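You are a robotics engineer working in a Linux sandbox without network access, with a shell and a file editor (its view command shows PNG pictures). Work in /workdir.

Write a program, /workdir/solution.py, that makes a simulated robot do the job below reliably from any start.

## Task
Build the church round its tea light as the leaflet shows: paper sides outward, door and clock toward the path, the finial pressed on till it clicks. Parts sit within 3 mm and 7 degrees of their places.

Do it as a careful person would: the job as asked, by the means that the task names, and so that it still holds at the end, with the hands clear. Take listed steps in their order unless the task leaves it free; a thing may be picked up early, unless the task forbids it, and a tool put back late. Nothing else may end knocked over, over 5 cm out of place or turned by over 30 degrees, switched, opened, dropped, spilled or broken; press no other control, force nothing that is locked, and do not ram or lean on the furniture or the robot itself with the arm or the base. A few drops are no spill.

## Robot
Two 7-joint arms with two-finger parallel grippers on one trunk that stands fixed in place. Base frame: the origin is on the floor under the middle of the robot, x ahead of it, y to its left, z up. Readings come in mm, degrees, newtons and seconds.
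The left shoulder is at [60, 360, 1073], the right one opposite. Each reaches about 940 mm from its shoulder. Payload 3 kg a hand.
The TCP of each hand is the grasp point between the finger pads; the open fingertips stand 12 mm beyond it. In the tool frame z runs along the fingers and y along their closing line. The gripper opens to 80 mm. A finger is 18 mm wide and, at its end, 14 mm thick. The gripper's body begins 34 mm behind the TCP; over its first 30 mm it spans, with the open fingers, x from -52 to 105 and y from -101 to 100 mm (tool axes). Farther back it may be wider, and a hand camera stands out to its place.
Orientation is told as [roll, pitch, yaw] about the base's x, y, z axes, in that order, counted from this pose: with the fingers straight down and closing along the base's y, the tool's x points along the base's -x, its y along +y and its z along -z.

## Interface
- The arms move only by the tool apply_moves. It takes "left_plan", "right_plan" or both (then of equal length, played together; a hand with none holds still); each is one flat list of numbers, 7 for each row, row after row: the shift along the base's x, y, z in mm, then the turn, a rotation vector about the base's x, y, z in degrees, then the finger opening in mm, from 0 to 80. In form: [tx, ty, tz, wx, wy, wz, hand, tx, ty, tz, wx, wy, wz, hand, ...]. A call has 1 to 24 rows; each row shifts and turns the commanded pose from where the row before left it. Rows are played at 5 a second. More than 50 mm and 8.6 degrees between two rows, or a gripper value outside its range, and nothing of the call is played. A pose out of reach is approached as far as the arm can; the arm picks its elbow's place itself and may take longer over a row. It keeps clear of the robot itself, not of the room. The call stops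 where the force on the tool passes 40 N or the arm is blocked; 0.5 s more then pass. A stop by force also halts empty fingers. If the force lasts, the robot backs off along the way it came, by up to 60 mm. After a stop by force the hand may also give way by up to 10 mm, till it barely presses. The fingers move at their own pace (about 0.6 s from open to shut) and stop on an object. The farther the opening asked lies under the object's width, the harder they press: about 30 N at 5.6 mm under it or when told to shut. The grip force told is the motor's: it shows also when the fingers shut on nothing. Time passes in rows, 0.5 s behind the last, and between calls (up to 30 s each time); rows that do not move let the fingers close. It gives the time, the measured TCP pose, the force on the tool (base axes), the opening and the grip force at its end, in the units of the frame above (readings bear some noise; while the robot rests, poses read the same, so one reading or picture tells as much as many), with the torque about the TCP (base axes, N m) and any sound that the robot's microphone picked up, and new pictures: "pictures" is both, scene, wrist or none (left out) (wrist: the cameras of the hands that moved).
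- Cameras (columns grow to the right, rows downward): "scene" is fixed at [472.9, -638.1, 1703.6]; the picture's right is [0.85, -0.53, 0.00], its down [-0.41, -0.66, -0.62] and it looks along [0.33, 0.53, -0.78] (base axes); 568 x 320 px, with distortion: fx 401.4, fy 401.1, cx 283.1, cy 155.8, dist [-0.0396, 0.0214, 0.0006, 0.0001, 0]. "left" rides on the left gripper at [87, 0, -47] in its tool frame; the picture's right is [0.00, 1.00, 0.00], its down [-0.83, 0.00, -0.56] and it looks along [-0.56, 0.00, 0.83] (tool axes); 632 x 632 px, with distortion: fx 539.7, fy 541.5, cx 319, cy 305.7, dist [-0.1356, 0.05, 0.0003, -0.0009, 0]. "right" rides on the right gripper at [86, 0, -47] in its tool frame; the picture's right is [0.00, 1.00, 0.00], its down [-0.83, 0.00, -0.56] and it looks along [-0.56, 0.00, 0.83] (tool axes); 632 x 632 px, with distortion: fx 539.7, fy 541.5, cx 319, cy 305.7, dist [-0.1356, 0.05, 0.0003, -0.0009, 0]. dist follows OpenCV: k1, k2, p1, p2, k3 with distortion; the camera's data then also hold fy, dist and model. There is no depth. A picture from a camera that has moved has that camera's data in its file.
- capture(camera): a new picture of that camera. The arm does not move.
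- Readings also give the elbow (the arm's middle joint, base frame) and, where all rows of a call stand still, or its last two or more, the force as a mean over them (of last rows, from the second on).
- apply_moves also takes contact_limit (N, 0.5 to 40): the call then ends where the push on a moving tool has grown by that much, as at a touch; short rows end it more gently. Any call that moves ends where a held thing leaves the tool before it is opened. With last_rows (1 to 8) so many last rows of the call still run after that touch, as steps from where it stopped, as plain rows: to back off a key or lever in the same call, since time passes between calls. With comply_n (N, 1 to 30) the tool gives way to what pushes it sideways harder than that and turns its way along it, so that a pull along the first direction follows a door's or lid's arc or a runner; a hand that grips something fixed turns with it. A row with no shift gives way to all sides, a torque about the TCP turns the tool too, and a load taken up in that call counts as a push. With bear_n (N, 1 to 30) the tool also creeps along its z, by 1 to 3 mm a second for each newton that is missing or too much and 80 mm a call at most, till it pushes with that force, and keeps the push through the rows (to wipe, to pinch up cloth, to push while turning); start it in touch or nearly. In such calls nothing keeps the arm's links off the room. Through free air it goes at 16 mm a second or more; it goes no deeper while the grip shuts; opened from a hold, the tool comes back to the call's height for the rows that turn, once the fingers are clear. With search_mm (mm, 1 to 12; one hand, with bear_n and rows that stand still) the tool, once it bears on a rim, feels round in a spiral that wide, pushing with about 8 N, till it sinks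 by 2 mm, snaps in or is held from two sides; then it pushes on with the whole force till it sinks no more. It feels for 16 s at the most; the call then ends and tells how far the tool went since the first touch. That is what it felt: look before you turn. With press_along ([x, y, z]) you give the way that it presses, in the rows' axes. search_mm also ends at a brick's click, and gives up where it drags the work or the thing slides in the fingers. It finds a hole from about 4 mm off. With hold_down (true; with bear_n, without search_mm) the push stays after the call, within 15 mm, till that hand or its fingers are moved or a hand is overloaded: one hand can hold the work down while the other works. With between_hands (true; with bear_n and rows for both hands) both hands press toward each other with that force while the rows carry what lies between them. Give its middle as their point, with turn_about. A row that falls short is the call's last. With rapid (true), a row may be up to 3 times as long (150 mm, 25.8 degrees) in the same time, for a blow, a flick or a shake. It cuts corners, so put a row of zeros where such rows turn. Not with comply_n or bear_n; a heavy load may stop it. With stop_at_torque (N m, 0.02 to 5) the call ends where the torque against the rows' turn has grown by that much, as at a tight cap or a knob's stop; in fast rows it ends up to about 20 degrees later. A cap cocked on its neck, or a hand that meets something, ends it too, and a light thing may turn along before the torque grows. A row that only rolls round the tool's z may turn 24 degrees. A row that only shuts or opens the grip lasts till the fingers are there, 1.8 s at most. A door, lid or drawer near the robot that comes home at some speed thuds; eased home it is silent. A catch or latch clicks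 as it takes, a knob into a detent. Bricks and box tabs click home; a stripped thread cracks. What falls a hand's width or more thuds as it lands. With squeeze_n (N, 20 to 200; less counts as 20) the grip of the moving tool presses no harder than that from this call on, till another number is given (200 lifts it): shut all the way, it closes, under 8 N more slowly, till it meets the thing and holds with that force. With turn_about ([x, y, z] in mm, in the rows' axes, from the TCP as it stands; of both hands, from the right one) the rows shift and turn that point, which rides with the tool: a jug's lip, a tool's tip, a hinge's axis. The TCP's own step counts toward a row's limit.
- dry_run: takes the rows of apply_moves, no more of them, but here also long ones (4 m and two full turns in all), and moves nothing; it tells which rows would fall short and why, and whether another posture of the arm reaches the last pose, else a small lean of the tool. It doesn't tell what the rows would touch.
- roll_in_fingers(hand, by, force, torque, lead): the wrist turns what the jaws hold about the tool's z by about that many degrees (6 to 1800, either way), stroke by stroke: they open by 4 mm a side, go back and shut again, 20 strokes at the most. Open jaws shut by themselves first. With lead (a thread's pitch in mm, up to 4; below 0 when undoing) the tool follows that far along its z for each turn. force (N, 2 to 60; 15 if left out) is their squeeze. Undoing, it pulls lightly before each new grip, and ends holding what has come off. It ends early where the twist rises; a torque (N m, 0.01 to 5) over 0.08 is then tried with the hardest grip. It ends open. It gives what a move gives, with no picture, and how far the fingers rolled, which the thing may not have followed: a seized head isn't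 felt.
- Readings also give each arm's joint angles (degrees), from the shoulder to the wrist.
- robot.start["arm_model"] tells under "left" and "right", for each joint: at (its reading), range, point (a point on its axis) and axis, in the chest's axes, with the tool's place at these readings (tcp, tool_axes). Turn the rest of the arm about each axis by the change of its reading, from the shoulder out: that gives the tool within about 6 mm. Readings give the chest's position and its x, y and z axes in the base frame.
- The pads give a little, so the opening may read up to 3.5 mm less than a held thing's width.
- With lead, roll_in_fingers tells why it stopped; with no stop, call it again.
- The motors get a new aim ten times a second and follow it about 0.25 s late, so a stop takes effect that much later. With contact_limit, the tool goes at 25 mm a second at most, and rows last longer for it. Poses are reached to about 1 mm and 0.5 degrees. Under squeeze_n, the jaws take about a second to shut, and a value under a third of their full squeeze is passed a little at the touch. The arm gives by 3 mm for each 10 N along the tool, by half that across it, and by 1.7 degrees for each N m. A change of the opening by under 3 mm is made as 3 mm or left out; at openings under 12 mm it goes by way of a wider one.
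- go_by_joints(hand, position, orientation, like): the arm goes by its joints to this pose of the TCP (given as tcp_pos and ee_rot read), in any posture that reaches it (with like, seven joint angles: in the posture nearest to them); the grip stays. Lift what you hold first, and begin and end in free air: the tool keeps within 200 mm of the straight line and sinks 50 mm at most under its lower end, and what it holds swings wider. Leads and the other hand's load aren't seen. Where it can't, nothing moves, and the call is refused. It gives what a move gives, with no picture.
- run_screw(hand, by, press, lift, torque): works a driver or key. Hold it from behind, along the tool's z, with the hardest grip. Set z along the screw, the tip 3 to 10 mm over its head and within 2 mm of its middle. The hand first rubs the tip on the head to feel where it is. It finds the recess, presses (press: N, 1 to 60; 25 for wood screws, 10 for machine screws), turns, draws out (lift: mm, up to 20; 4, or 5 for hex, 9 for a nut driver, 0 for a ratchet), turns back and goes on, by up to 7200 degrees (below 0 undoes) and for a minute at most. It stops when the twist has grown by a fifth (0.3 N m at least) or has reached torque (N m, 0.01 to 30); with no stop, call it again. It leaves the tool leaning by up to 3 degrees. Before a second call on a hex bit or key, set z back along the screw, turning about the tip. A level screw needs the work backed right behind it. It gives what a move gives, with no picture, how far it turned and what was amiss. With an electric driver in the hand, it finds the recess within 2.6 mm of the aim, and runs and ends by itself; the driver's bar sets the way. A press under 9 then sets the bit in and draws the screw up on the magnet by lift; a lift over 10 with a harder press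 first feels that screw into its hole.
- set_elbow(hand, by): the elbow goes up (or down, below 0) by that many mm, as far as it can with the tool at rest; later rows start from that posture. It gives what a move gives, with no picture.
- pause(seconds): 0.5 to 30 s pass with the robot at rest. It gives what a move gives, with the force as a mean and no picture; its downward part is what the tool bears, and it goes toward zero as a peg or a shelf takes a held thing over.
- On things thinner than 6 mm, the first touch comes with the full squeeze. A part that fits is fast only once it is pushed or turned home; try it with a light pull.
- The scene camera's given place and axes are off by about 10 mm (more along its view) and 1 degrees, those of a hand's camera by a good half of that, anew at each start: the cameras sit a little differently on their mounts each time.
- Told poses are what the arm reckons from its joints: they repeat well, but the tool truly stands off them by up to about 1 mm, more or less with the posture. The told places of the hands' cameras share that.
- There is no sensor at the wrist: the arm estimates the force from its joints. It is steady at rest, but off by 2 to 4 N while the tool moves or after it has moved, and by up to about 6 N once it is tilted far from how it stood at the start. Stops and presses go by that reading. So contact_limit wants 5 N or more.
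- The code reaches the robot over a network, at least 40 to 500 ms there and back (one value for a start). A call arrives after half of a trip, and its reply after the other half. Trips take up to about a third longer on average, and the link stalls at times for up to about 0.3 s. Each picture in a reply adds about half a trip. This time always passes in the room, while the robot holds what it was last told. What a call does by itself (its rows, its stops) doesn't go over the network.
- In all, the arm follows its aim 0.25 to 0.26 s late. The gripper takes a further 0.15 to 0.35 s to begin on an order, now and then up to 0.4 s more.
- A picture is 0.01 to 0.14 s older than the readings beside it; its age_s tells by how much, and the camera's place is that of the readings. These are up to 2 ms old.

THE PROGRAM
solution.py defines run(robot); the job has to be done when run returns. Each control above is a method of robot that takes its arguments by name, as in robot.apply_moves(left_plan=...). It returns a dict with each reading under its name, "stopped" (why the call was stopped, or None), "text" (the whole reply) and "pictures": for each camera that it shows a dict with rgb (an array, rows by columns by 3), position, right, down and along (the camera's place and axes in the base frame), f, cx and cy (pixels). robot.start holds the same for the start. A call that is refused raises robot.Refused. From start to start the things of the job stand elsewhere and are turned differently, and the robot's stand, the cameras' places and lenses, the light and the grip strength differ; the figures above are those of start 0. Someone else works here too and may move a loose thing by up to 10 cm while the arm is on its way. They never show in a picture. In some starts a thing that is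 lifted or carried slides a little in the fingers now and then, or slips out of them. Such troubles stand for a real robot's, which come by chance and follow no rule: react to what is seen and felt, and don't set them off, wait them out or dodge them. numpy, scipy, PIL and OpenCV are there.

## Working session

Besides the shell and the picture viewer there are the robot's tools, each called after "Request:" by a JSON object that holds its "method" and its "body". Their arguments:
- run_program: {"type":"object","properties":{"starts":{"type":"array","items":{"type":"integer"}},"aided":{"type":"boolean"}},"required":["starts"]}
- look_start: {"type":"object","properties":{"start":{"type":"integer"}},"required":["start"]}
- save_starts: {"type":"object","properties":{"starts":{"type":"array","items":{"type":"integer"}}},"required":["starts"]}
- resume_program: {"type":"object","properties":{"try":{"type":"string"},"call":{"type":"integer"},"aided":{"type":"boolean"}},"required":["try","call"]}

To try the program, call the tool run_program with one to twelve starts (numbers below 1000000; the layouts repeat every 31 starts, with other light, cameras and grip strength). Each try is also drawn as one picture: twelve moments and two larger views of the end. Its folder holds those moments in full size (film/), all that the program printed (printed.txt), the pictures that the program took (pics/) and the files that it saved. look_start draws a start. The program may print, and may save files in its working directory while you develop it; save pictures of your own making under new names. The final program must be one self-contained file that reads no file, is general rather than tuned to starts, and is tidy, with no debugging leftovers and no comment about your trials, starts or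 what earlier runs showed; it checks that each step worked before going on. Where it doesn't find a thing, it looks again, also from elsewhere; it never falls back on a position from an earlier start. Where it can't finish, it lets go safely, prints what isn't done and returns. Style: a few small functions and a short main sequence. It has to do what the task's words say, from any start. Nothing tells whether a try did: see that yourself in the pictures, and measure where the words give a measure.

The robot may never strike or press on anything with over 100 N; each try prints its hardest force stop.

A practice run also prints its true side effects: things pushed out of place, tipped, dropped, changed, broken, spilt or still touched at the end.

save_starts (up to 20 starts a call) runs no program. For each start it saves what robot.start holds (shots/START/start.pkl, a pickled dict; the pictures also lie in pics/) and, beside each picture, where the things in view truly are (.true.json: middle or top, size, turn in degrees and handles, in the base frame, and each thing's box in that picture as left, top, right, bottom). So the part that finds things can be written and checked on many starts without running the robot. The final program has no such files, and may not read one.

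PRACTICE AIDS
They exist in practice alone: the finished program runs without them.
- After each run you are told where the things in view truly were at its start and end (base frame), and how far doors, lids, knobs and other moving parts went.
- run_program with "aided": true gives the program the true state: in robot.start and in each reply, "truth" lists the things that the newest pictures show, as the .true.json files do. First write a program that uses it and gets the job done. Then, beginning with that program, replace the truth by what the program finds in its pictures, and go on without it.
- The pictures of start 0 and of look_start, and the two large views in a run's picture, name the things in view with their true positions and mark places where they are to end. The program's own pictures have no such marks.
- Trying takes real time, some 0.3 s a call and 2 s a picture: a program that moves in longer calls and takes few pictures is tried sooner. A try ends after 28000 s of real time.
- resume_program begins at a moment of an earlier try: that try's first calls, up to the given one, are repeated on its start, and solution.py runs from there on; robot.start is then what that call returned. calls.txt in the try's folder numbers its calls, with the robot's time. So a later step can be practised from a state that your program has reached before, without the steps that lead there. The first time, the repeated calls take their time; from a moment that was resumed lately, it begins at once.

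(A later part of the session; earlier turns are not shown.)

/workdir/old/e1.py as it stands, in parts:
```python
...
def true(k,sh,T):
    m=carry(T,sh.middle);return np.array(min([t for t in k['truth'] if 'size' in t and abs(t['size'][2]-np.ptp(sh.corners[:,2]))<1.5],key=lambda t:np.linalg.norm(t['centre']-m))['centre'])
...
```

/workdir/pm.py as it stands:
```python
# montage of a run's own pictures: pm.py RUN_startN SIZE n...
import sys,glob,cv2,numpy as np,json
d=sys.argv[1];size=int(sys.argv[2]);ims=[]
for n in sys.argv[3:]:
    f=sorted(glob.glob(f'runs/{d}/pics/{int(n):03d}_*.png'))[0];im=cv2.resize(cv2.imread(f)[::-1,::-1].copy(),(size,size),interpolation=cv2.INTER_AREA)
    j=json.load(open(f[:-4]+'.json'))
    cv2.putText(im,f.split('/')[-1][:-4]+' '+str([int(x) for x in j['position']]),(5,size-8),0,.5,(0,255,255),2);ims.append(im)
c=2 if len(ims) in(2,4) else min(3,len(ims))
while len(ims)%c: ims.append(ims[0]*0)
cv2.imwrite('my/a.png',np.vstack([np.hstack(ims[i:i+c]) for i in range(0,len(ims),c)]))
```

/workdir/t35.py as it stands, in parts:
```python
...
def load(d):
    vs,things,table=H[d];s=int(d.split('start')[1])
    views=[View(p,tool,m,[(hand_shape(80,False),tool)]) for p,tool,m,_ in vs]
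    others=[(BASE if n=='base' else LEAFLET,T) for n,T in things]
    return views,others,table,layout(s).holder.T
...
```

Request:
{"method": "run_program", "body": {"starts": [262,263,264,265,266,267,268,269,270,271]}}

```text
start 262: the program ran to its end; ended at 1086 s after 636 calls; force stops 0; side effects: none; picture: runs/051_start262/film.png
truly, at the start (base frame, mm): church base middle [652.0, -32.0, 951.0], turned -90.0 degrees; battery tea light middle [577.0, -199.0, 928.0], turned -41.0 degrees; window wall middle [589.0, 178.0, 949.0], turned -90.0 degrees; window wall middle [631.0, 178.0, 949.0], turned -90.0 degrees; red door gable middle [673.0, 178.0, 975.0], turned -90.0 degrees; blue window gable middle [715.0, 178.0, 975.0], turned -90.0 degrees; church roof middle [705.0, -244.0, 955.0], turned -90.0 degrees; clock block middle [622.0, -336.0, 929.0], turned -135.0 degrees; belfry middle [879.0, -309.0, 934.0], turned 73.0 degrees; spire middle [778.0, -453.0, 941.0], turned -109.0 degrees; snowy tree middle [891.0, 270.0, 957.0], turned -126.0 degrees; snowy tree middle [811.0, 277.0, 957.0], turned 140.0 degrees; finial middle [775.0, -153.0, 919.0], turned -50.0 degrees; red mailer middle [387.0, 620.0, 911.0], turned -45.0 degrees; red mailer front wall middle [325.0, 558.0, 911.0], turned to 0.0 degrees (shut 90.0, open 0.0); red mailer right outer wall middle [480.0, 526.0, 911.0], turned to -0.0 degrees (shut 90.0, open 0.0)
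truly, at the end (base frame, mm): church base middle [652.0, -32.0, 951.0], turned -90.0 degrees; window wall middle [652.0, -80.0, 963.0], turned 0.0 degrees; red door gable middle [600.0, -31.0, 989.0], turned -90.0 degrees; church roof middle [653.0, -31.0, 1040.0], turned -90.0 degrees; clock block middle [627.0, -31.0, 1097.0], turned -90.0 degrees; belfry middle [627.0, -31.0, 1132.0], turned 0.0 degrees; spire middle [627.0, -31.0, 1179.0], turned -91.0 degrees; snowy tree middle [622.0, 66.0, 970.0], turned 129.0 degrees; snowy tree middle [622.0, -130.0, 970.0], turned -164.0 degrees; finial middle [627.0, -31.0, 1218.0], turned -57.0 degrees; red mailer front wall middle [325.0, 558.0, 911.0], turned to 0.0 degrees (shut 90.0, open 0.0); red mailer right front ear middle [410.0, 475.0, 911.0], turned to -0.0 degrees (shut 90.0, open 0.0); red mailer middle [387.0, 620.0, 911.0], turned -45.0 degrees; red mailer right outer wall middle [480.0, 526.0, 911.0], turned to -0.0 degrees (shut 90.0, open 0.0); red mailer right wall top middle [507.0, 500.0, 911.0], turned to 0.0 degrees (shut 90.0, open 0.0); red mailer back wall middle [449.0, 682.0, 911.0], turned to -0.0 degrees (shut 90.0, open 0.0)
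truly, parts that move: red mailer front wall turns from 90 (shut) to 0 (open) degrees: 0 at the start, 0 to 0 on the way, 0 at the end; red mailer right outer wall turns from 90 (shut) to 0 (open) degrees: -0 at the start, -0 to -0 on the way, -0 at the end; red mailer right front ear turns from 90 (shut) to 0 (open) degrees: -0 at the start, -0 to -0 on the way, -0 at the end; red mailer right inner wall turns from 90 (shut) to 0 (open) degrees: 0 at the start, 0 to 0 on the way, 0 at the end; red mailer right wall top turns from 90 (shut) to 0 (open) degrees: 0 at the start, 0 to 0 on the way, 0 at the end; red mailer back wall turns from 90 (shut) to 0 (open) degrees: -0 at the start, -0 to -0 on the way, -0 at the end

start 263: the program ran to its end; ended at 898 s after 608 calls; force stops 0; side effects: none; picture: runs/051_start263/film.png
truly, at the start (base frame, mm): church base middle [723.0, -32.0, 951.0], turned -90.0 degrees; battery tea light middle [749.0, -378.0, 928.0], turned -21.0 degrees; window wall middle [719.0, 183.0, 949.0], turned -110.0 degrees; window wall middle [758.0, 169.0, 949.0], turned -110.0 degrees; red door gable middle [798.0, 154.0, 975.0], turned -110.0 degrees; blue window gable middle [837.0, 139.0, 975.0], turned -110.0 degrees; church roof middle [862.0, -318.0, 955.0], turned -38.0 degrees; clock block middle [813.0, -462.0, 929.0], turned -32.0 degrees; belfry middle [662.0, -349.0, 934.0], turned 86.0 degrees; spire middle [755.0, -263.0, 941.0], turned -85.0 degrees; snowy tree middle [754.0, 364.0, 957.0], turned -132.0 degrees; snowy tree middle [843.0, 296.0, 957.0], turned -157.0 degrees; finial middle [728.0, -433.0, 919.0], turned 115.0 degrees; wall holder middle [778.0, 161.0, 919.0], turned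 -110.0 degrees; house ornament middle [622.0, 354.0, 919.0], turned -40.0 degrees
truly, at the end (base frame, mm): church base middle [722.0, -32.0, 951.0], turned -90.0 degrees; window wall middle [723.0, -80.0, 963.0], turned 0.0 degrees; red door gable middle [671.0, -32.0, 989.0], turned -90.0 degrees; church roof middle [723.0, -32.0, 1040.0], turned -90.0 degrees; clock block middle [698.0, -33.0, 1097.0], turned -90.0 degrees; belfry middle [698.0, -33.0, 1132.0], turned -1.0 degrees; spire middle [697.0, -33.0, 1179.0], turned -91.0 degrees; snowy tree middle [692.0, -130.0, 970.0], turned -87.0 degrees; snowy tree middle [693.0, 66.0, 970.0], turned 98.0 degrees; finial middle [697.0, -33.0, 1218.0], turned -156.0 degrees; red mailer front wall middle [395.0, 558.0, 911.0], turned to 0.0 degrees (shut 90.0, open 0.0); red mailer right front ear middle [480.0, 475.0, 911.0], turned to -0.0 degrees (shut 90.0, open 0.0); red mailer middle [457.0, 620.0, 911.0], turned -45.0 degrees; red mailer right outer wall middle [551.0, 526.0, 911.0], turned to -0.0 degrees (shut 90.0, open 0.0)
truly, parts that move: red mailer right front ear turns from 90 (shut) to 0 (open) degrees: -0 at the start, -0 to -0 on the way, -0 at the end; red mailer right inner wall turns from 90 (shut) to 0 (open) degrees: 0 at the start, 0 to 0 on the way, 0 at the end; red mailer front wall turns from 90 (shut) to 0 (open) degrees: 0 at the start, 0 to 0 on the way, 0 at the end; red mailer right wall top turns from 90 (shut) to 0 (open) degrees: 0 at the start, 0 to 0 on the way, 0 at the end; red mailer right outer wall turns from 90 (shut) to 0 (open) degrees: -0 at the start, -0 to -0 on the way, -0 at the end; red mailer left front ear turns from 90 (shut) to 0 (open) degrees: -0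 at the start, -0 to -0 on the way, -0 at the end

start 264: the program ran to its end; ended at 949 s after 537 calls; force stops 0; side effects: none; picture: runs/051_start264/film.png
truly, at the start (base frame, mm): church base middle [687.0, -67.0, 951.0], turned -90.0 degrees; battery tea light middle [622.0, -239.0, 928.0], turned -45.0 degrees; window wall middle [632.0, 144.0, 949.0], turned -94.0 degrees; window wall middle [674.0, 141.0, 949.0], turned -94.0 degrees; red door gable middle [716.0, 138.0, 975.0], turned -94.0 degrees; blue window gable middle [758.0, 135.0, 975.0], turned -94.0 degrees; church roof middle [754.0, -294.0, 955.0], turned -57.0 degrees; clock block middle [835.0, -477.0, 929.0], turned -168.0 degrees; belfry middle [610.0, -310.0, 934.0], turned 42.0 degrees; spire middle [916.0, -376.0, 941.0], turned -97.0 degrees; snowy tree middle [820.0, 295.0, 957.0], turned 83.0 degrees; snowy tree middle [916.0, 212.0, 957.0], turned 9.0 degrees; finial middle [747.0, -469.0, 919.0], turned -113.0 degrees; wall holder middle [695.0, 139.0, 919.0], turned -94.0 degrees; house ornament middle [587.0, 318.0, 919.0], turned -40.0 degrees
truly, at the end (base frame, mm): church base middle [687.0, -67.0, 951.0], turned -90.0 degrees; window wall middle [687.0, -115.0, 963.0], turned 0.0 degrees; red door gable middle [635.0, -67.0, 989.0], turned -90.0 degrees; church roof middle [687.0, -67.0, 1040.0], turned -90.0 degrees; clock block middle [662.0, -67.0, 1097.0], turned -90.0 degrees; belfry middle [662.0, -67.0, 1132.0], turned 180.0 degrees; spire middle [662.0, -66.0, 1179.0], turned -90.0 degrees; snowy tree middle [657.0, -166.0, 970.0], turned 128.0 degrees; snowy tree middle [658.0, 31.0, 970.0], turned -82.0 degrees; finial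 middle [662.0, -66.0, 1218.0], turned -153.0 degrees; red mailer front wall middle [360.0, 523.0, 911.0], turned to 0.0 degrees (shut 90.0, open 0.0); red mailer middle [422.0, 585.0, 911.0], turned -45.0 degrees; red mailer right front ear middle [445.0, 439.0, 911.0], turned to -0.0 degrees (shut 90.0, open 0.0); red mailer right outer wall middle [516.0, 491.0, 911.0], turned to -0.0 degrees (shut 90.0, open 0.0); red mailer back wall middle [484.0, 647.0, 911.0], turned to -0.0 degrees (shut 90.0, open 0.0); red mailer right wall top middle [542.0, 465.0, 911.0], turned to 0.0 degrees (shut 90.0, open 0.0)
truly, parts that move: red mailer front wall turns from 90 (shut) to 0 (open) degrees: 0 at the start, 0 to 0 on the way, 0 at the end; red mailer back wall turns from 90 (shut) to 0 (open) degrees: -0 at the start, -0 to -0 on the way, -0 at the end; red mailer right front ear turns from 90 (shut) to 0 (open) degrees: -0 at the start, -0 to -0 on the way, -0 at the end; red mailer right lid wing turns from 90 (shut) to 0 (open) degrees: 0 at the start, 0 to 0 on the way, 0 at the end; red mailer right outer wall turns from 90 (shut) to 0 (open) degrees: -0 at the start, -0 to -0 on the way, -0 at the end; red mailer right wall top turns from 90 (shut) to 0 (open) degrees: 0 at the start, 0 to 0 on the way, 0 at the end

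start 265: the program ran to its end; ended at 1043 s after 580 calls; force stops 0; side effects: none; picture: runs/051_start265/film.png
truly, at the start (base frame, mm): church base middle [687.0, -67.0, 951.0], turned -90.0 degrees; battery tea light middle [620.0, -252.0, 928.0], turned -51.0 degrees; window wall middle [655.0, 147.0, 949.0], turned -92.0 degrees; window wall middle [697.0, 146.0, 949.0], turned -92.0 degrees; red door gable middle [739.0, 145.0, 975.0], turned -92.0 degrees; blue window gable middle [781.0, 144.0, 975.0], turned -92.0 degrees; church roof middle [792.0, -301.0, 955.0], turned -77.0 degrees; clock block middle [827.0, -452.0, 929.0], turned 22.0 degrees; belfry middle [699.0, -429.0, 934.0], turned -28.0 degrees; spire middle [794.0, -502.0, 941.0], turned 62.0 degrees; snowy tree middle [724.0, 353.0, 957.0], turned -9.0 degrees; snowy tree middle [940.0, 249.0, 957.0], turned -70.0 degrees; finial middle [639.0, -342.0, 919.0], turned 95.0 degrees; wall holder middle [718.0, 146.0, 919.0], turned -92.0 degrees; house ornament middle [587.0, 318.0, 919.0], turned -40.0 degrees
truly, at the end (base frame, mm): church base middle [687.0, -67.0, 951.0], turned -90.0 degrees; window wall middle [687.0, -115.0, 963.0], turned 0.0 degrees; window wall middle [687.0, -19.0, 963.0], turned -180.0 degrees; red door gable middle [635.0, -67.0, 989.0], turned -90.0 degrees; church roof middle [687.0, -67.0, 1040.0], turned -90.0 degrees; clock block middle [662.0, -68.0, 1097.0], turned -90.0 degrees; belfry middle [662.0, -68.0, 1132.0], turned 0.0 degrees; spire middle [662.0, -68.0, 1179.0], turned 90.0 degrees; snowy tree middle [658.0, -165.0, 970.0], turned 35.0 degrees; snowy tree middle [657.0, 31.0, 970.0], turned -176.0 degrees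; finial middle [662.0, -68.0, 1218.0], turned -145.0 degrees
truly, parts that move: red mailer right inner wall turns from 90 (shut) to 0 (open) degrees: 0 at the start, 0 to 0 on the way, 0 at the end; red mailer right front ear turns from 90 (shut) to 0 (open) degrees: -0 at the start, -0 to -0 on the way, -0 at the end; red mailer front wall turns from 90 (shut) to 0 (open) degrees: 0 at the start, 0 to 0 on the way, 0 at the end; red mailer left front ear turns from 90 (shut) to 0 (open) degrees: -0 at the start, -0 to -0 on the way, -0 at the end

start 266: the program ran to its end; ended at 818 s after 526 calls; force stops 0; side effects: none; picture: runs/051_start266/film.png
truly, at the start (base frame, mm): church base middle [652.0, -32.0, 951.0], turned -90.0 degrees; battery tea light middle [566.0, -221.0, 928.0], turned 119.0 degrees; window wall middle [600.0, 167.0, 949.0], turned -56.0 degrees; window wall middle [634.0, 191.0, 949.0], turned -56.0 degrees; red door gable middle [669.0, 215.0, 975.0], turned -56.0 degrees; blue window gable middle [704.0, 239.0, 975.0], turned -56.0 degrees; church roof middle [808.0, -334.0, 955.0], turned 125.0 degrees; clock block middle [633.0, -307.0, 929.0], turned -118.0 degrees; belfry middle [736.0, -420.0, 934.0], turned 149.0 degrees; spire middle [747.0, -185.0, 941.0], turned 41.0 degrees; snowy tree middle [712.0, 368.0, 957.0], turned -141.0 degrees; snowy tree middle [821.0, 311.0, 957.0], turned 150.0 degrees; finial middle [736.0, -250.0, 919.0], turned -92.0 degrees; wall holder middle [652.0, 203.0, 919.0], turned -56.0 degrees; house ornament middle [552.0, 354.0, 919.0], turned -40.0 degrees; glitter tin middle [620.0, 422.0, 919.0], turned -45.0 degrees
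truly, at the end (base frame, mm): church base middle [652.0, -32.0, 951.0], turned -90.0 degrees; window wall middle [651.0, -80.0, 963.0], turned 0.0 degrees; window wall middle [651.0, 16.0, 963.0], turned 180.0 degrees; red door gable middle [600.0, -32.0, 989.0], turned -90.0 degrees; church roof middle [652.0, -32.0, 1040.0], turned -90.0 degrees; clock block middle [627.0, -32.0, 1097.0], turned -90.0 degrees; belfry middle [627.0, -31.0, 1132.0], turned 91.0 degrees; spire middle [627.0, -31.0, 1179.0], turned -90.0 degrees; snowy tree middle [622.0, -129.0, 970.0], turned -81.0 degrees; snowy tree middle [622.0, 67.0, 970.0], turned 43.0 degrees; finial middle [627.0, -31.0, 1218.0], turned -150.0 degrees; red mailer right inner wall middle [533.0, 474.0, 911.0], turned to 0.0 degrees (shut 90.0, open 0.0)
truly, parts that move: red mailer right inner wall turns from 90 (shut) to 0 (open) degrees: 0 at the start, 0 to 0 on the way, 0 at the end; red mailer front wall turns from 90 (shut) to 0 (open) degrees: 0 at the start, 0 to 0 on the way, 0 at the end; red mailer right front ear turns from 90 (shut) to 0 (open) degrees: -0 at the start, -0 to -0 on the way, -0 at the end; red mailer right outer wall turns from 90 (shut) to 0 (open) degrees: -0 at the start, -0 to -0 on the way, -0 at the end; red mailer right wall top turns from 90 (shut) to 0 (open) degrees: 0 at the start, 0 to 0 on the way, 0 at the end

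start 267: the program ran to its end; ended at 2808 s after 1629 calls; force stops 0; side effects: none; picture: runs/051_start267/film.png
truly, at the start (base frame, mm): church base middle [338.0, -483.0, 951.0], turned -135.0 degrees; battery tea light middle [171.0, -559.0, 928.0], turned -90.0 degrees; window wall middle [456.0, -286.0, 949.0], turned -146.0 degrees; window wall middle [480.0, -321.0, 949.0], turned -146.0 degrees; red door gable middle [503.0, -355.0, 975.0], turned -146.0 degrees; blue window gable middle [527.0, -390.0, 975.0], turned -146.0 degrees; church roof middle [267.0, -682.0, 955.0], turned -140.0 degrees; clock block middle [286.0, -826.0, 929.0], turned 119.0 degrees; belfry middle [163.0, -858.0, 934.0], turned -171.0 degrees; spire middle [90.0, -638.0, 941.0], turned -28.0 degrees; snowy tree middle [738.0, -358.0, 957.0], turned -83.0 degrees; snowy tree middle [630.0, -305.0, 957.0], turned -43.0 degrees; finial middle [125.0, -746.0, 925.0], turned -117.0 degrees; house ornament middle [540.0, -140.0, 919.0], turned -85.0 degrees; red mailer right front ear middle [525.0, 46.0, 911.0], turned to -0.0 degrees (shut 90.0, open 0.0); red mailer right inner wall middle [612.0, -42.0, 911.0], turned to 0.0 degrees (shut 90.0, open 0.0)
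truly, at the end (base frame, mm): church base middle [338.0, -484.0, 951.0], turned -135.0 degrees; red door gable middle [300.0, -448.0, 989.0], turned -136.0 degrees; church roof middle [338.0, -485.0, 1040.0], turned -135.0 degrees; clock block middle [320.0, -468.0, 1097.0], turned -135.0 degrees; belfry middle [320.0, -468.0, 1132.0], turned -136.0 degrees; spire middle [321.0, -468.0, 1179.0], turned 44.0 degrees; snowy tree middle [247.0, -532.0, 970.0], turned 97.0 degrees; snowy tree middle [395.0, -347.0, 934.0], turned -2.0 degrees; finial middle [321.0, -468.0, 1218.0], turned -73.0 degrees; leaflet middle [565.0, -726.0, 1043.0], turned -121.0 degrees
truly, parts that move: red mailer right front ear turns from 90 (shut) to 0 (open) degrees: -0 at the start, -0 to -0 on the way, -0 at the end; red mailer right inner wall turns from 90 (shut) to 0 (open) degrees: 0 at the start, 0 to 0 on the way, 0 at the end; red mailer left front ear turns from 90 (shut) to 0 (open) degrees: -0 at the start, -0 to -0 on the way, -0 at the end; red mailer left outer wall turns from 90 (shut) to 0 (open) degrees: -0 at the start, -0 to -0 on the way, -0 at the end
Not done: second tree (second tree: it is out of reach).

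start 268: the program ran to its end; ended at 961 s after 577 calls; force stops 0; side effects: none; picture: runs/051_start268/film.png
truly, at the start (base frame, mm): church base middle [652.0, -32.0, 951.0], turned -90.0 degrees; battery tea light middle [587.0, -204.0, 928.0], turned -45.0 degrees; window wall middle [654.0, 202.0, 949.0], turned -108.0 degrees; window wall middle [693.0, 188.0, 949.0], turned -108.0 degrees; red door gable middle [733.0, 175.0, 975.0], turned -108.0 degrees; blue window gable middle [773.0, 162.0, 975.0], turned -108.0 degrees; church roof middle [717.0, -245.0, 955.0], turned -81.0 degrees; clock block middle [597.0, -300.0, 929.0], turned -83.0 degrees; belfry middle [828.0, -325.0, 934.0], turned 92.0 degrees; spire middle [660.0, -371.0, 941.0], turned 65.0 degrees; snowy tree middle [832.0, 288.0, 957.0], turned 171.0 degrees; snowy tree middle [752.0, 371.0, 957.0], turned 131.0 degrees; finial middle [700.0, -420.0, 919.0], turned 90.0 degrees; wall holder middle [713.0, 182.0, 919.0], turned -108.0 degrees; house ornament middle [552.0, 354.0, 919.0], turned -40.0 degrees
truly, at the end (base frame, mm): church base middle [652.0, -32.0, 951.0], turned -90.0 degrees; window wall middle [651.0, -80.0, 963.0], turned 0.0 degrees; red door gable middle [600.0, -32.0, 989.0], turned -90.0 degrees; church roof middle [652.0, -32.0, 1040.0], turned -90.0 degrees; clock block middle [627.0, -31.0, 1097.0], turned -90.0 degrees; belfry middle [627.0, -31.0, 1132.0], turned -89.0 degrees; spire middle [627.0, -31.0, 1179.0], turned -90.0 degrees; snowy tree middle [622.0, 66.0, 970.0], turned 65.0 degrees; snowy tree middle [622.0, -130.0, 970.0], turned -169.0 degrees; finial middle [627.0, -31.0, 1218.0], turned -147.0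 degrees; red mailer right outer wall middle [480.0, 526.0, 911.0], turned to -0.0 degrees (shut 90.0, open 0.0); red mailer right wall top middle [507.0, 500.0, 911.0], turned to 0.0 degrees (shut 90.0, open 0.0); red mailer back wall middle [449.0, 682.0, 911.0], turned to -0.0 degrees (shut 90.0, open 0.0); red mailer right inner wall middle [533.0, 474.0, 911.0], turned to 0.0 degrees (shut 90.0, open 0.0); red mailer right back ear middle [532.0, 597.0, 911.0], turned to 0.0 degrees (shut 90.0, open 0.0)
truly, parts that move: red mailer right inner wall turns from 90 (shut) to 0 (open) degrees: 0 at the start, 0 to 0 on the way, 0 at the end; red mailer right outer wall turns from 90 (shut) to 0 (open) degrees: -0 at the start, -0 to -0 on the way, -0 at the end; red mailer right wall top turns from 90 (shut) to 0 (open) degrees: 0 at the start, 0 to 0 on the way, 0 at the end; red mailer back wall turns from 90 (shut) to 0 (open) degrees: -0 at the start, -0 to -0 on the way, -0 at the end; red mailer front wall turns from 90 (shut) to 0 (open) degrees: 0 at the start, 0 to 0 on the way, 0 at the end; red mailer right front ear turns from 90 (shut) to 0 (open) degrees: -0 at the start, -0 to -0 on the way, -0 at the end; red mailer right back ear turns from 90 (shut) to 0 (open) degrees: 0 at the start, 0 to 0 on the way, 0 at the end

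start 269: the program ran to its end; ended at 1002 s after 628 calls; force stops 0; side effects: none; picture: runs/051_start269/film.png
truly, at the start (base frame, mm): church base middle [723.0, -102.0, 951.0], turned -90.0 degrees; battery tea light middle [658.0, -274.0, 928.0], turned -45.0 degrees; window wall middle [659.0, 108.0, 949.0], turned -90.0 degrees; window wall middle [701.0, 108.0, 949.0], turned -90.0 degrees; red door gable middle [743.0, 108.0, 975.0], turned -90.0 degrees; blue window gable middle [785.0, 108.0, 975.0], turned -90.0 degrees; church roof middle [789.0, -301.0, 955.0], turned -85.0 degrees; clock block middle [843.0, -535.0, 929.0], turned -56.0 degrees; belfry middle [624.0, -323.0, 934.0], turned -53.0 degrees; spire middle [871.0, -469.0, 941.0], turned -93.0 degrees; snowy tree middle [843.0, 282.0, 957.0], turned -62.0 degrees; snowy tree middle [738.0, 297.0, 957.0], turned -101.0 degrees; finial middle [797.0, -500.0, 919.0], turned 49.0 degrees; wall holder middle [722.0, 108.0, 919.0], turned -90.0 degrees; house ornament middle [622.0, 283.0, 919.0], turned -40.0 degrees; glitter tin middle [691.0, 352.0, 919.0], turned -45.0 degrees
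truly, at the end (base frame, mm): church base middle [723.0, -102.0, 951.0], turned -90.0 degrees; window wall middle [723.0, -150.0, 963.0], turned 0.0 degrees; red door gable middle [671.0, -102.0, 989.0], turned -90.0 degrees; church roof middle [722.0, -102.0, 1040.0], turned -90.0 degrees; clock block middle [697.0, -102.0, 1097.0], turned -90.0 degrees; belfry middle [697.0, -103.0, 1132.0], turned 90.0 degrees; spire middle [697.0, -103.0, 1179.0], turned -90.0 degrees; snowy tree middle [693.0, -4.0, 970.0], turned -168.0 degrees; snowy tree middle [693.0, -201.0, 970.0], turned -60.0 degrees; finial middle [697.0, -103.0, 1218.0], turned -57.0 degrees; red mailer left front ear middle [312.0, 572.0, 911.0], turned to -0.0 degrees (shut 90.0, open 0.0); red mailer front wall middle [395.0, 488.0, 911.0], turned to 0.0 degrees (shut 90.0, open 0.0); red mailer left outer wall middle [364.0, 643.0, 911.0], turned to -0.0 degrees (shut 90.0, open 0.0); red mailer middle [457.0, 550.0, 911.0], turned -45.0 degrees; red mailer left inner wall middle [311.0, 696.0, 911.0], turned to 0.0 degrees (shut 90.0, open 0.0); red mailer right front ear middle [480.0, 404.0, 911.0], turned to -0.0 degrees (shut 90.0, open 0.0)
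truly, parts that move: red mailer front wall turns from 90 (shut) to 0 (open) degrees: 0 at the start, 0 to 0 on the way, 0 at the end; red mailer back wall turns from 90 (shut) to 0 (open) degrees: -0 at the start, -0 to -0 on the way, -0 at the end; red mailer right wall top turns from 90 (shut) to 0 (open) degrees: 0 at the start, 0 to 0 on the way, 0 at the end; red mailer right outer wall turns from 90 (shut) to 0 (open) degrees: -0 at the start, -0 to -0 on the way, -0 at the end; red mailer right inner wall turns from 90 (shut) to 0 (open) degrees: 0 at the start, 0 to 0 on the way, 0 at the end; red mailer right front ear turns from 90 (shut) to 0 (open) degrees: -0 at the start, -0 to -0 on the way, -0 at the end; red mailer left front ear turns from 90 (shut) to 0 (open) degrees: -0 at the start, -0 to -0 on the way, -0 at the end; red mailer right back ear turns from 90 (shut) to 0 (open) degrees: 0 at the start, 0 to 0 on the way, 0 at the end

start 270: the program ran to its end; ended at 796 s after 536 calls; force stops 0; side effects: none; picture: runs/051_start270/film.png
truly, at the start (base frame, mm): church base middle [652.0, -32.0, 951.0], turned -90.0 degrees; battery tea light middle [587.0, -204.0, 928.0], turned -45.0 degrees; window wall middle [589.0, 178.0, 949.0], turned -90.0 degrees; window wall middle [631.0, 178.0, 949.0], turned -90.0 degrees; red door gable middle [673.0, 178.0, 975.0], turned -90.0 degrees; blue window gable middle [715.0, 178.0, 975.0], turned -90.0 degrees; church roof middle [747.0, -229.0, 955.0], turned -103.0 degrees; clock block middle [657.0, -315.0, 929.0], turned 159.0 degrees; belfry middle [567.0, -266.0, 934.0], turned 89.0 degrees; spire middle [822.0, -373.0, 941.0], turned -134.0 degrees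; snowy tree middle [820.0, 230.0, 957.0], turned 10.0 degrees; snowy tree middle [777.0, 298.0, 957.0], turned 31.0 degrees; finial middle [739.0, -451.0, 919.0], turned -175.0 degrees; wall holder middle [652.0, 178.0, 919.0], turned -90.0 degrees; house ornament middle [552.0, 354.0, 919.0], turned -40.0 degrees; glitter tin middle [620.0, 422.0, 919.0], turned -45.0 degrees
truly, at the end (base frame, mm): church base middle [652.0, -32.0, 951.0], turned -90.0 degrees; window wall middle [652.0, -80.0, 963.0], turned 0.0 degrees; red door gable middle [600.0, -32.0, 989.0], turned -90.0 degrees; church roof middle [652.0, -32.0, 1040.0], turned -90.0 degrees; clock block middle [627.0, -32.0, 1097.0], turned -90.0 degrees; belfry middle [627.0, -32.0, 1132.0], turned 1.0 degrees; spire middle [628.0, -32.0, 1179.0], turned -89.0 degrees; snowy tree middle [622.0, 67.0, 970.0], turned -82.0 degrees; snowy tree middle [622.0, -130.0, 970.0], turned 94.0 degrees; finial middle [628.0, -32.0, 1218.0], turned -146.0 degrees; red mailer front wall middle [325.0, 558.0, 911.0], turned to 0.0 degrees (shut 90.0, open 0.0); red mailer right front ear middle [410.0, 475.0, 911.0], turned to -0.0 degrees (shut 90.0, open 0.0); red mailer middle [387.0, 620.0, 911.0], turned -45.0 degrees; red mailer right outer wall middle [480.0, 526.0, 911.0], turned to -0.0 degrees (shut 90.0, open 0.0); red mailer left front ear middle [242.0, 643.0, 911.0], turned to -0.0 degrees (shut 90.0, open 0.0); red mailer right wall top middle [507.0, 500.0, 911.0], turned to 0.0 degrees (shut 90.0, open 0.0)
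truly, parts that move: red mailer right inner wall turns from 90 (shut) to 0 (open) degrees: 0 at the start, 0 to 0 on the way, 0 at the end; red mailer front wall turns from 90 (shut) to 0 (open) degrees: 0 at the start, 0 to 0 on the way, 0 at the end; red mailer right front ear turns from 90 (shut) to 0 (open) degrees: -0 at the start, -0 to -0 on the way, -0 at the end; red mailer right wall top turns from 90 (shut) to 0 (open) degrees: 0 at the start, 0 to 0 on the way, 0 at the end; red mailer right outer wall turns from 90 (shut) to 0 (open) degrees: -0 at the start, -0 to -0 on the way, -0 at the end; red mailer left front ear turns from 90 (shut) to 0 (open) degrees: -0 at the start, -0 to -0 on the way, -0 at the end

start 271: the program ran to its end; ended at 1161 s after 630 calls; force stops 0; side effects: none; picture: runs/051_start271/film.png
truly, at the start (base frame, mm): church base middle [652.0, -32.0, 951.0], turned -90.0 degrees; battery tea light middle [587.0, -204.0, 928.0], turned -45.0 degrees; window wall middle [612.0, 216.0, 949.0], turned -96.0 degrees; window wall middle [653.0, 212.0, 949.0], turned -96.0 degrees; red door gable middle [695.0, 207.0, 975.0], turned -96.0 degrees; blue window gable middle [737.0, 203.0, 975.0], turned -96.0 degrees; church roof middle [705.0, -244.0, 955.0], turned -90.0 degrees; clock block middle [584.0, -287.0, 929.0], turned -75.0 degrees; belfry middle [756.0, -371.0, 934.0], turned 144.0 degrees; spire middle [854.0, -281.0, 941.0], turned -64.0 degrees; snowy tree middle [735.0, 400.0, 957.0], turned 98.0 degrees; snowy tree middle [785.0, 307.0, 957.0], turned -61.0 degrees; finial middle [808.0, -442.0, 919.0], turned 65.0 degrees; wall holder middle [674.0, 209.0, 919.0], turned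 -96.0 degrees; house ornament middle [551.0, 354.0, 919.0], turned -40.0 degrees; red mailer right inner wall middle [533.0, 474.0, 911.0], turned to 0.0 degrees (shut 90.0, open 0.0)
truly, at the end (base frame, mm): church base middle [652.0, -32.0, 951.0], turned -90.0 degrees; window wall middle [652.0, -80.0, 963.0], turned 0.0 degrees; red door gable middle [600.0, -32.0, 989.0], turned -90.0 degrees; church roof middle [651.0, -32.0, 1040.0], turned -90.0 degrees; clock block middle [627.0, -32.0, 1097.0], turned -90.0 degrees; belfry middle [627.0, -32.0, 1132.0], turned 179.0 degrees; spire middle [626.0, -31.0, 1179.0], turned -91.0 degrees; snowy tree middle [622.0, -130.0, 970.0], turned -77.0 degrees; snowy tree middle [622.0, 67.0, 970.0], turned -179.0 degrees; finial middle [626.0, -31.0, 1218.0], turned -55.0 degrees; red mailer front wall middle [325.0, 558.0, 911.0], turned to 0.0 degrees (shut 90.0, open 0.0); red mailer right front ear middle [409.0, 475.0, 911.0], turned to -0.0 degrees (shut 90.0, open 0.0); red mailer middle [387.0, 620.0, 911.0], turned -45.0 degrees; red mailer right outer wall middle [480.0, 527.0, 911.0], turned to -0.0 degrees (shut 90.0, open 0.0); red mailer right wall top middle [507.0, 500.0, 911.0], turned to 0.0 degrees (shut 90.0, open 0.0); red mailer back wall middle [449.0, 683.0, 911.0], turned to -0.0 degrees (shut 90.0, open 0.0)
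truly, parts that move: red mailer right inner wall turns from 90 (shut) to 0 (open) degrees: 0 at the start, 0 to 0 on the way, 0 at the end; red mailer front wall turns from 90 (shut) to 0 (open) degrees: 0 at the start, 0 to 0 on the way, 0 at the end; red mailer right front ear turns from 90 (shut) to 0 (open) degrees: -0 at the start, -0 to -0 on the way, -0 at the end; red mailer right wall top turns from 90 (shut) to 0 (open) degrees: 0 at the start, 0 to 0 on the way, 0 at the end; red mailer right outer wall turns from 90 (shut) to 0 (open) degrees: -0 at the start, -0 to -0 on the way, -0 at the end; red mailer back wall turns from 90 (shut) to 0 (open) degrees: -0 at the start, -0 to -0 on the way, -0 at the end
```

View /workdir/runs/051_start267/film.png

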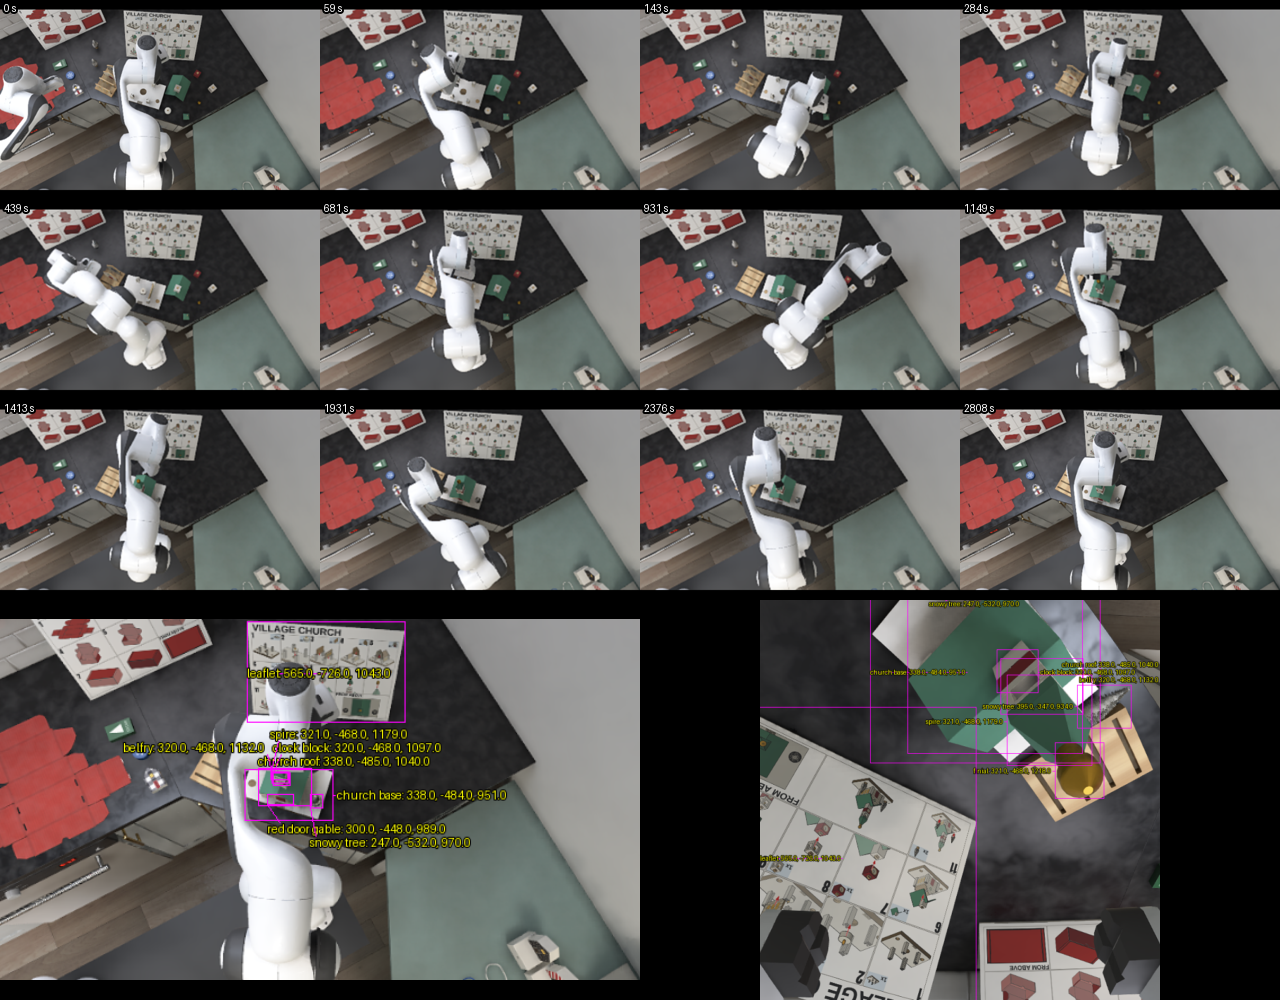

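```bash
cd /workdir; ls runs/051_start267 runs/051_start267/film; sed -n 1,5p runs/051_start267/calls.txt | cut -c1-300; for s in 262 263 264 265 266 267 268 269 270 271; do echo $s $(grep -c "left the tool" runs/051_start$s/calls.txt) $(grep -ci "thud" runs/051_start$s/calls.txt) $(grep -ci "snap\|click" runs/051_start$s/calls.txt); done; cat rp.py | head -60
```

```text
runs/051_start267:
calls.txt
film
film.png
pics
printed.txt
solution.py

runs/051_start267/film:
00_0s.png
01_59s.png
02_143s.png
03_284s.png
04_439s.png
05_681s.png
06_931s.png
07_1149s.png
08_1413s.png
09_1931s.png
10_2376s.png
11_2808s.png
1 1.3 s apply_moves
2 2.8 s apply_moves
3 4.8 s go_by_joints
4 6.9 s go_by_joints
5 9.4 s go_by_joints
262 0 0 0
263 0 0 0
264 0 0 0
265 0 0 0
266 0 0 0
267 0 0 0
268 0 0 0
269 0 0 0
270 0 0 0
271 0 0 0
# replay a logged run offline from its tape
from dev import *
class Tape:
    class Refused(Exception): pass
    def __init__(s,d):
        s.f=open(f'/workdir/runs/{d}/tape.pkl','rb');s.start=pickle.load(s.f);s.n=0
    def __getattr__(s,k):
        def call(**a):
            kk,r=pickle.load(s.f);assert kk==k,(kk,k,s.n)
            if r is None: raise s.Refused()
            s.n+=1;return r
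        return call
```

```bash
cd /workdir && python3 - <<'E'
import glob,json,os
fs=sorted(glob.glob('runs/051_start267/pics/*.json'),key=lambda f:int(os.path.basename(f).split('_')[0]))
print(len(fs))
print(' | '.join(os.path.basename(f)[:-5].replace('_right','r').replace('_left','l')+' '+','.join(str(int(x)) for x in json.load(open(f))['position']) for f in fs))
E
python3 - <<'E'
import glob,json
seen={}
for f in glob.glob('/workdir/shots/*/pics/*scene*.true.json'):
    n=int(f.split('/')[3]); j=json.load(open(f))
    L=j if isinstance(j,list) else j.get('things',j)
    for t in L:
        if t.get('name')=='church base': seen[n%31]=[round(x) for x in t['middle'][:2]]
print(sorted(seen.items()))
E
```

```text
195
000l 396,-50,1231 | 000_scene -14,-372,2294 | 000r 269,-537,1258 | 010r 476,-66,1359 | 013r 424,-226,1359 | 016r 321,-358,1359 | 018r 180,-446,1359 | 022r 16,-481,1359 | 030r 454,-585,1184 | 034r 302,-513,1229 | 036r 302,-457,1228 | 040r 355,-448,1229 | 044r 366,-182,1147 | 054r 154,-862,1305 | 064r 134,-523,1082 | 083r 108,-837,1062 | 093r 168,-893,1022 | 106r 404,-550,992 | 122r 406,-550,1013 | 133r 363,-341,1157 | 141r 374,-392,1040 | 156r 393,-606,1066 | 172r 392,-605,1033 | 182r 435,-298,1125 | 198r 638,-218,1215 | 205r 305,-160,1215 | 210r 305,-410,1216 | 215r 398,-149,1172 | 222r 495,-416,1172 | 229r 437,-298,1127 | 241r 355,-432,1152 | 243r 355,-432,1181 | 249r 468,-276,1110 | 261r 468,-276,1109 | 263r 468,-277,1139 | 265r 467,-276,1169 | 272r 426,-304,1119 | 287r 423,-308,1135 | 295r 432,-300,1126 | 310r 633,-221,1215 | 317r 300,-162,1215 | 321r 301,-413,1215 | 327r 405,-160,1173 | 334r 455,-444,1173 | 340r 414,-321,1310 | 348r 462,-278,1116 | 362r 457,-334,1075 | 377r 458,-334,1092 | 387r 494,-307,1125 | 399r 355,-433,1152 | 416r 355,-433,1118 |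 422r 467,-430,1147 | 436r 424,-470,1173 | 452r 423,-469,1140 | 459r 476,-372,1163 | 470r 280,-467,1189 | 487r 280,-467,1157 | 495r 217,-623,1134 | 506r 284,-430,1181 | 522r 283,-430,1199 | 528r 347,-789,1062 | 535r 434,-698,1215 | 540r 251,-632,1216 | 544r 91,-824,1216 | 550r 295,-735,1144 | 557r 150,-985,1145 | 566r 298,-818,1040 | 576r 260,-405,1168 | 591r 259,-406,1191 | 601r 178,-951,1038 | 611r 387,-533,1193 | 626r 387,-532,1214 | 636r 107,-602,1075 | 647r 290,-437,1271 | 663r 291,-437,1292 | 674r 151,-846,1008 | 684r 409,-517,1259 | 706r 409,-517,1278 | 715r 629,-319,1109 | 722r 728,-375,1115 | 734r 257,-515,1086 | 750r 255,-515,1108 | 756r 227,-497,1227 | 763r 77,-674,1106 | 770r 520,-265,1109 | 776r 589,-305,1111 | 789r 351,-412,1081 | 802r 350,-413,1081 | 817r 352,-413,1104 | 824r 360,-251,1187 | 828r 411,-251,1187 | 831r 360,-251,1187 | 835r 410,-251,1187 | 839r 352,-201,1215 | 842r 288,-224,1216 | 850r 236,-652,1106 | 858r 357,-242,1191 | 866r 420,-603,1109 | 875r 365,-281,1124 | 882r 358,-415,1127 | 893r 351,-413,1082 | 908r 351,-414,1081 | 921r 352,-412,1080 | 938r 349,-413,1105 | 945r 361,-250,1187 | 949r 410,-251,1186 | 952r 361,-251,1186 | 956r 411,-251,1186 | 959r 352,-201,1215 | 962r 289,-224,1216 | 970r 236,-652,1105 | 979r 356,-245,1194 | 987r 420,-606,1113 | 995r 367,-283,1130 | 1003r 370,-350,1127 | 1015r 351,-413,1081 | 1027r 353,-411,1081 | 1042r 352,-412,1080 | 1053r 349,-414,1082 | 1065r 355,-411,1081 | 1075r 347,-415,1112 | 1090r 386,-236,1215 | 1093r 322,-259,1215 | 1100r 270,-687,1106 | 1108r 399,-296,1193 | 1116r 385,-657,1112 | 1124r 444,-324,1129 | 1132r 385,-452,1131 | 1143r 351,-413,1082 | 1156r 351,-412,1081 | 1169r 353,-412,1082 | 1185r 349,-414,1102 | 1192r 359,-252,1186 | 1196r 410,-252,1186 | 1199r 360,-251,1186 | 1204r 410,-251,1187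 | 1207r 350,-202,1215 | 1210r 287,-224,1215 | 1218r 235,-652,1106 | 1226r 356,-239,1188 | 1234r 418,-600,1106 | 1242r 364,-279,1121 | 1249r 352,-418,1122 | 1261r 350,-414,1081 | 1276r 351,-413,1100 | 1283r 359,-251,1186 | 1287r 410,-251,1186 | 1290r 359,-252,1186 | 1294r 410,-251,1186 | 1297r 351,-202,1216 | 1300r 287,-225,1215 | 1308r 236,-653,1106 | 1317r 360,-255,1182 | 1325r 425,-616,1101 | 1333r 365,-281,1120 | 1340r 350,-414,1121 | 1351r 351,-414,1082 | 1371r 351,-413,1081 | 1386r 353,-413,1081 | 1403r 349,-415,1101 | 1410r 360,-252,1186 | 1414r 410,-251,1186 | 1417r 359,-252,1187 | 1421r 410,-251,1186 | 1424r 351,-202,1215 | 1427r 287,-225,1215 | 1435r 235,-653,1106 | 1443r 360,-253,1186 | 1451r 423,-614,1104 | 1460r 364,-283,1124 | 1468r 347,-372,1127 | 1479r 350,-413,1081 | 1492r 350,-413,1081 | 1507r 352,-413,1080 | 1522r 348,-415,1080 | 1537r 353,-411,1080 | 1554r 346,-416,1109 | 1564r 368,-448,1126 | 1570r 396,-409,1162 | 1575r 380,-432,1131 | 1586r 375,-238,1215 | 1589r 312,-260,1215 | 1597r 260,-688,1106 | 1605r 377,-217,1154 | 1612r 513,-552,1072 | 1632r 412,-142,1215 | 1636r 281,-166,1216 | 1640r 337,-368,1271 | 1644r 372,-207,1150 | 1650r 373,-492,1151 | 1671r 556,-259,1216 | 1679r 276,-157,1215 | 1683r 333,-360,1271 | 1688r 368,-204,1152 | 1696r 505,-539,1070Traceback (most recent call last):
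  File "<stdin>", line 7, in <module>
KeyError: 'middle'
```

```bash
cd /workdir && python3 pm.py 051_start267 420 776 789 802 817 824 842 858 875 882 && cp my/a.png my/b.png && python3 pm.py 051_start267 420 734 750 756 893 908 921 938 1261 1276
```

```text
(no output)
```

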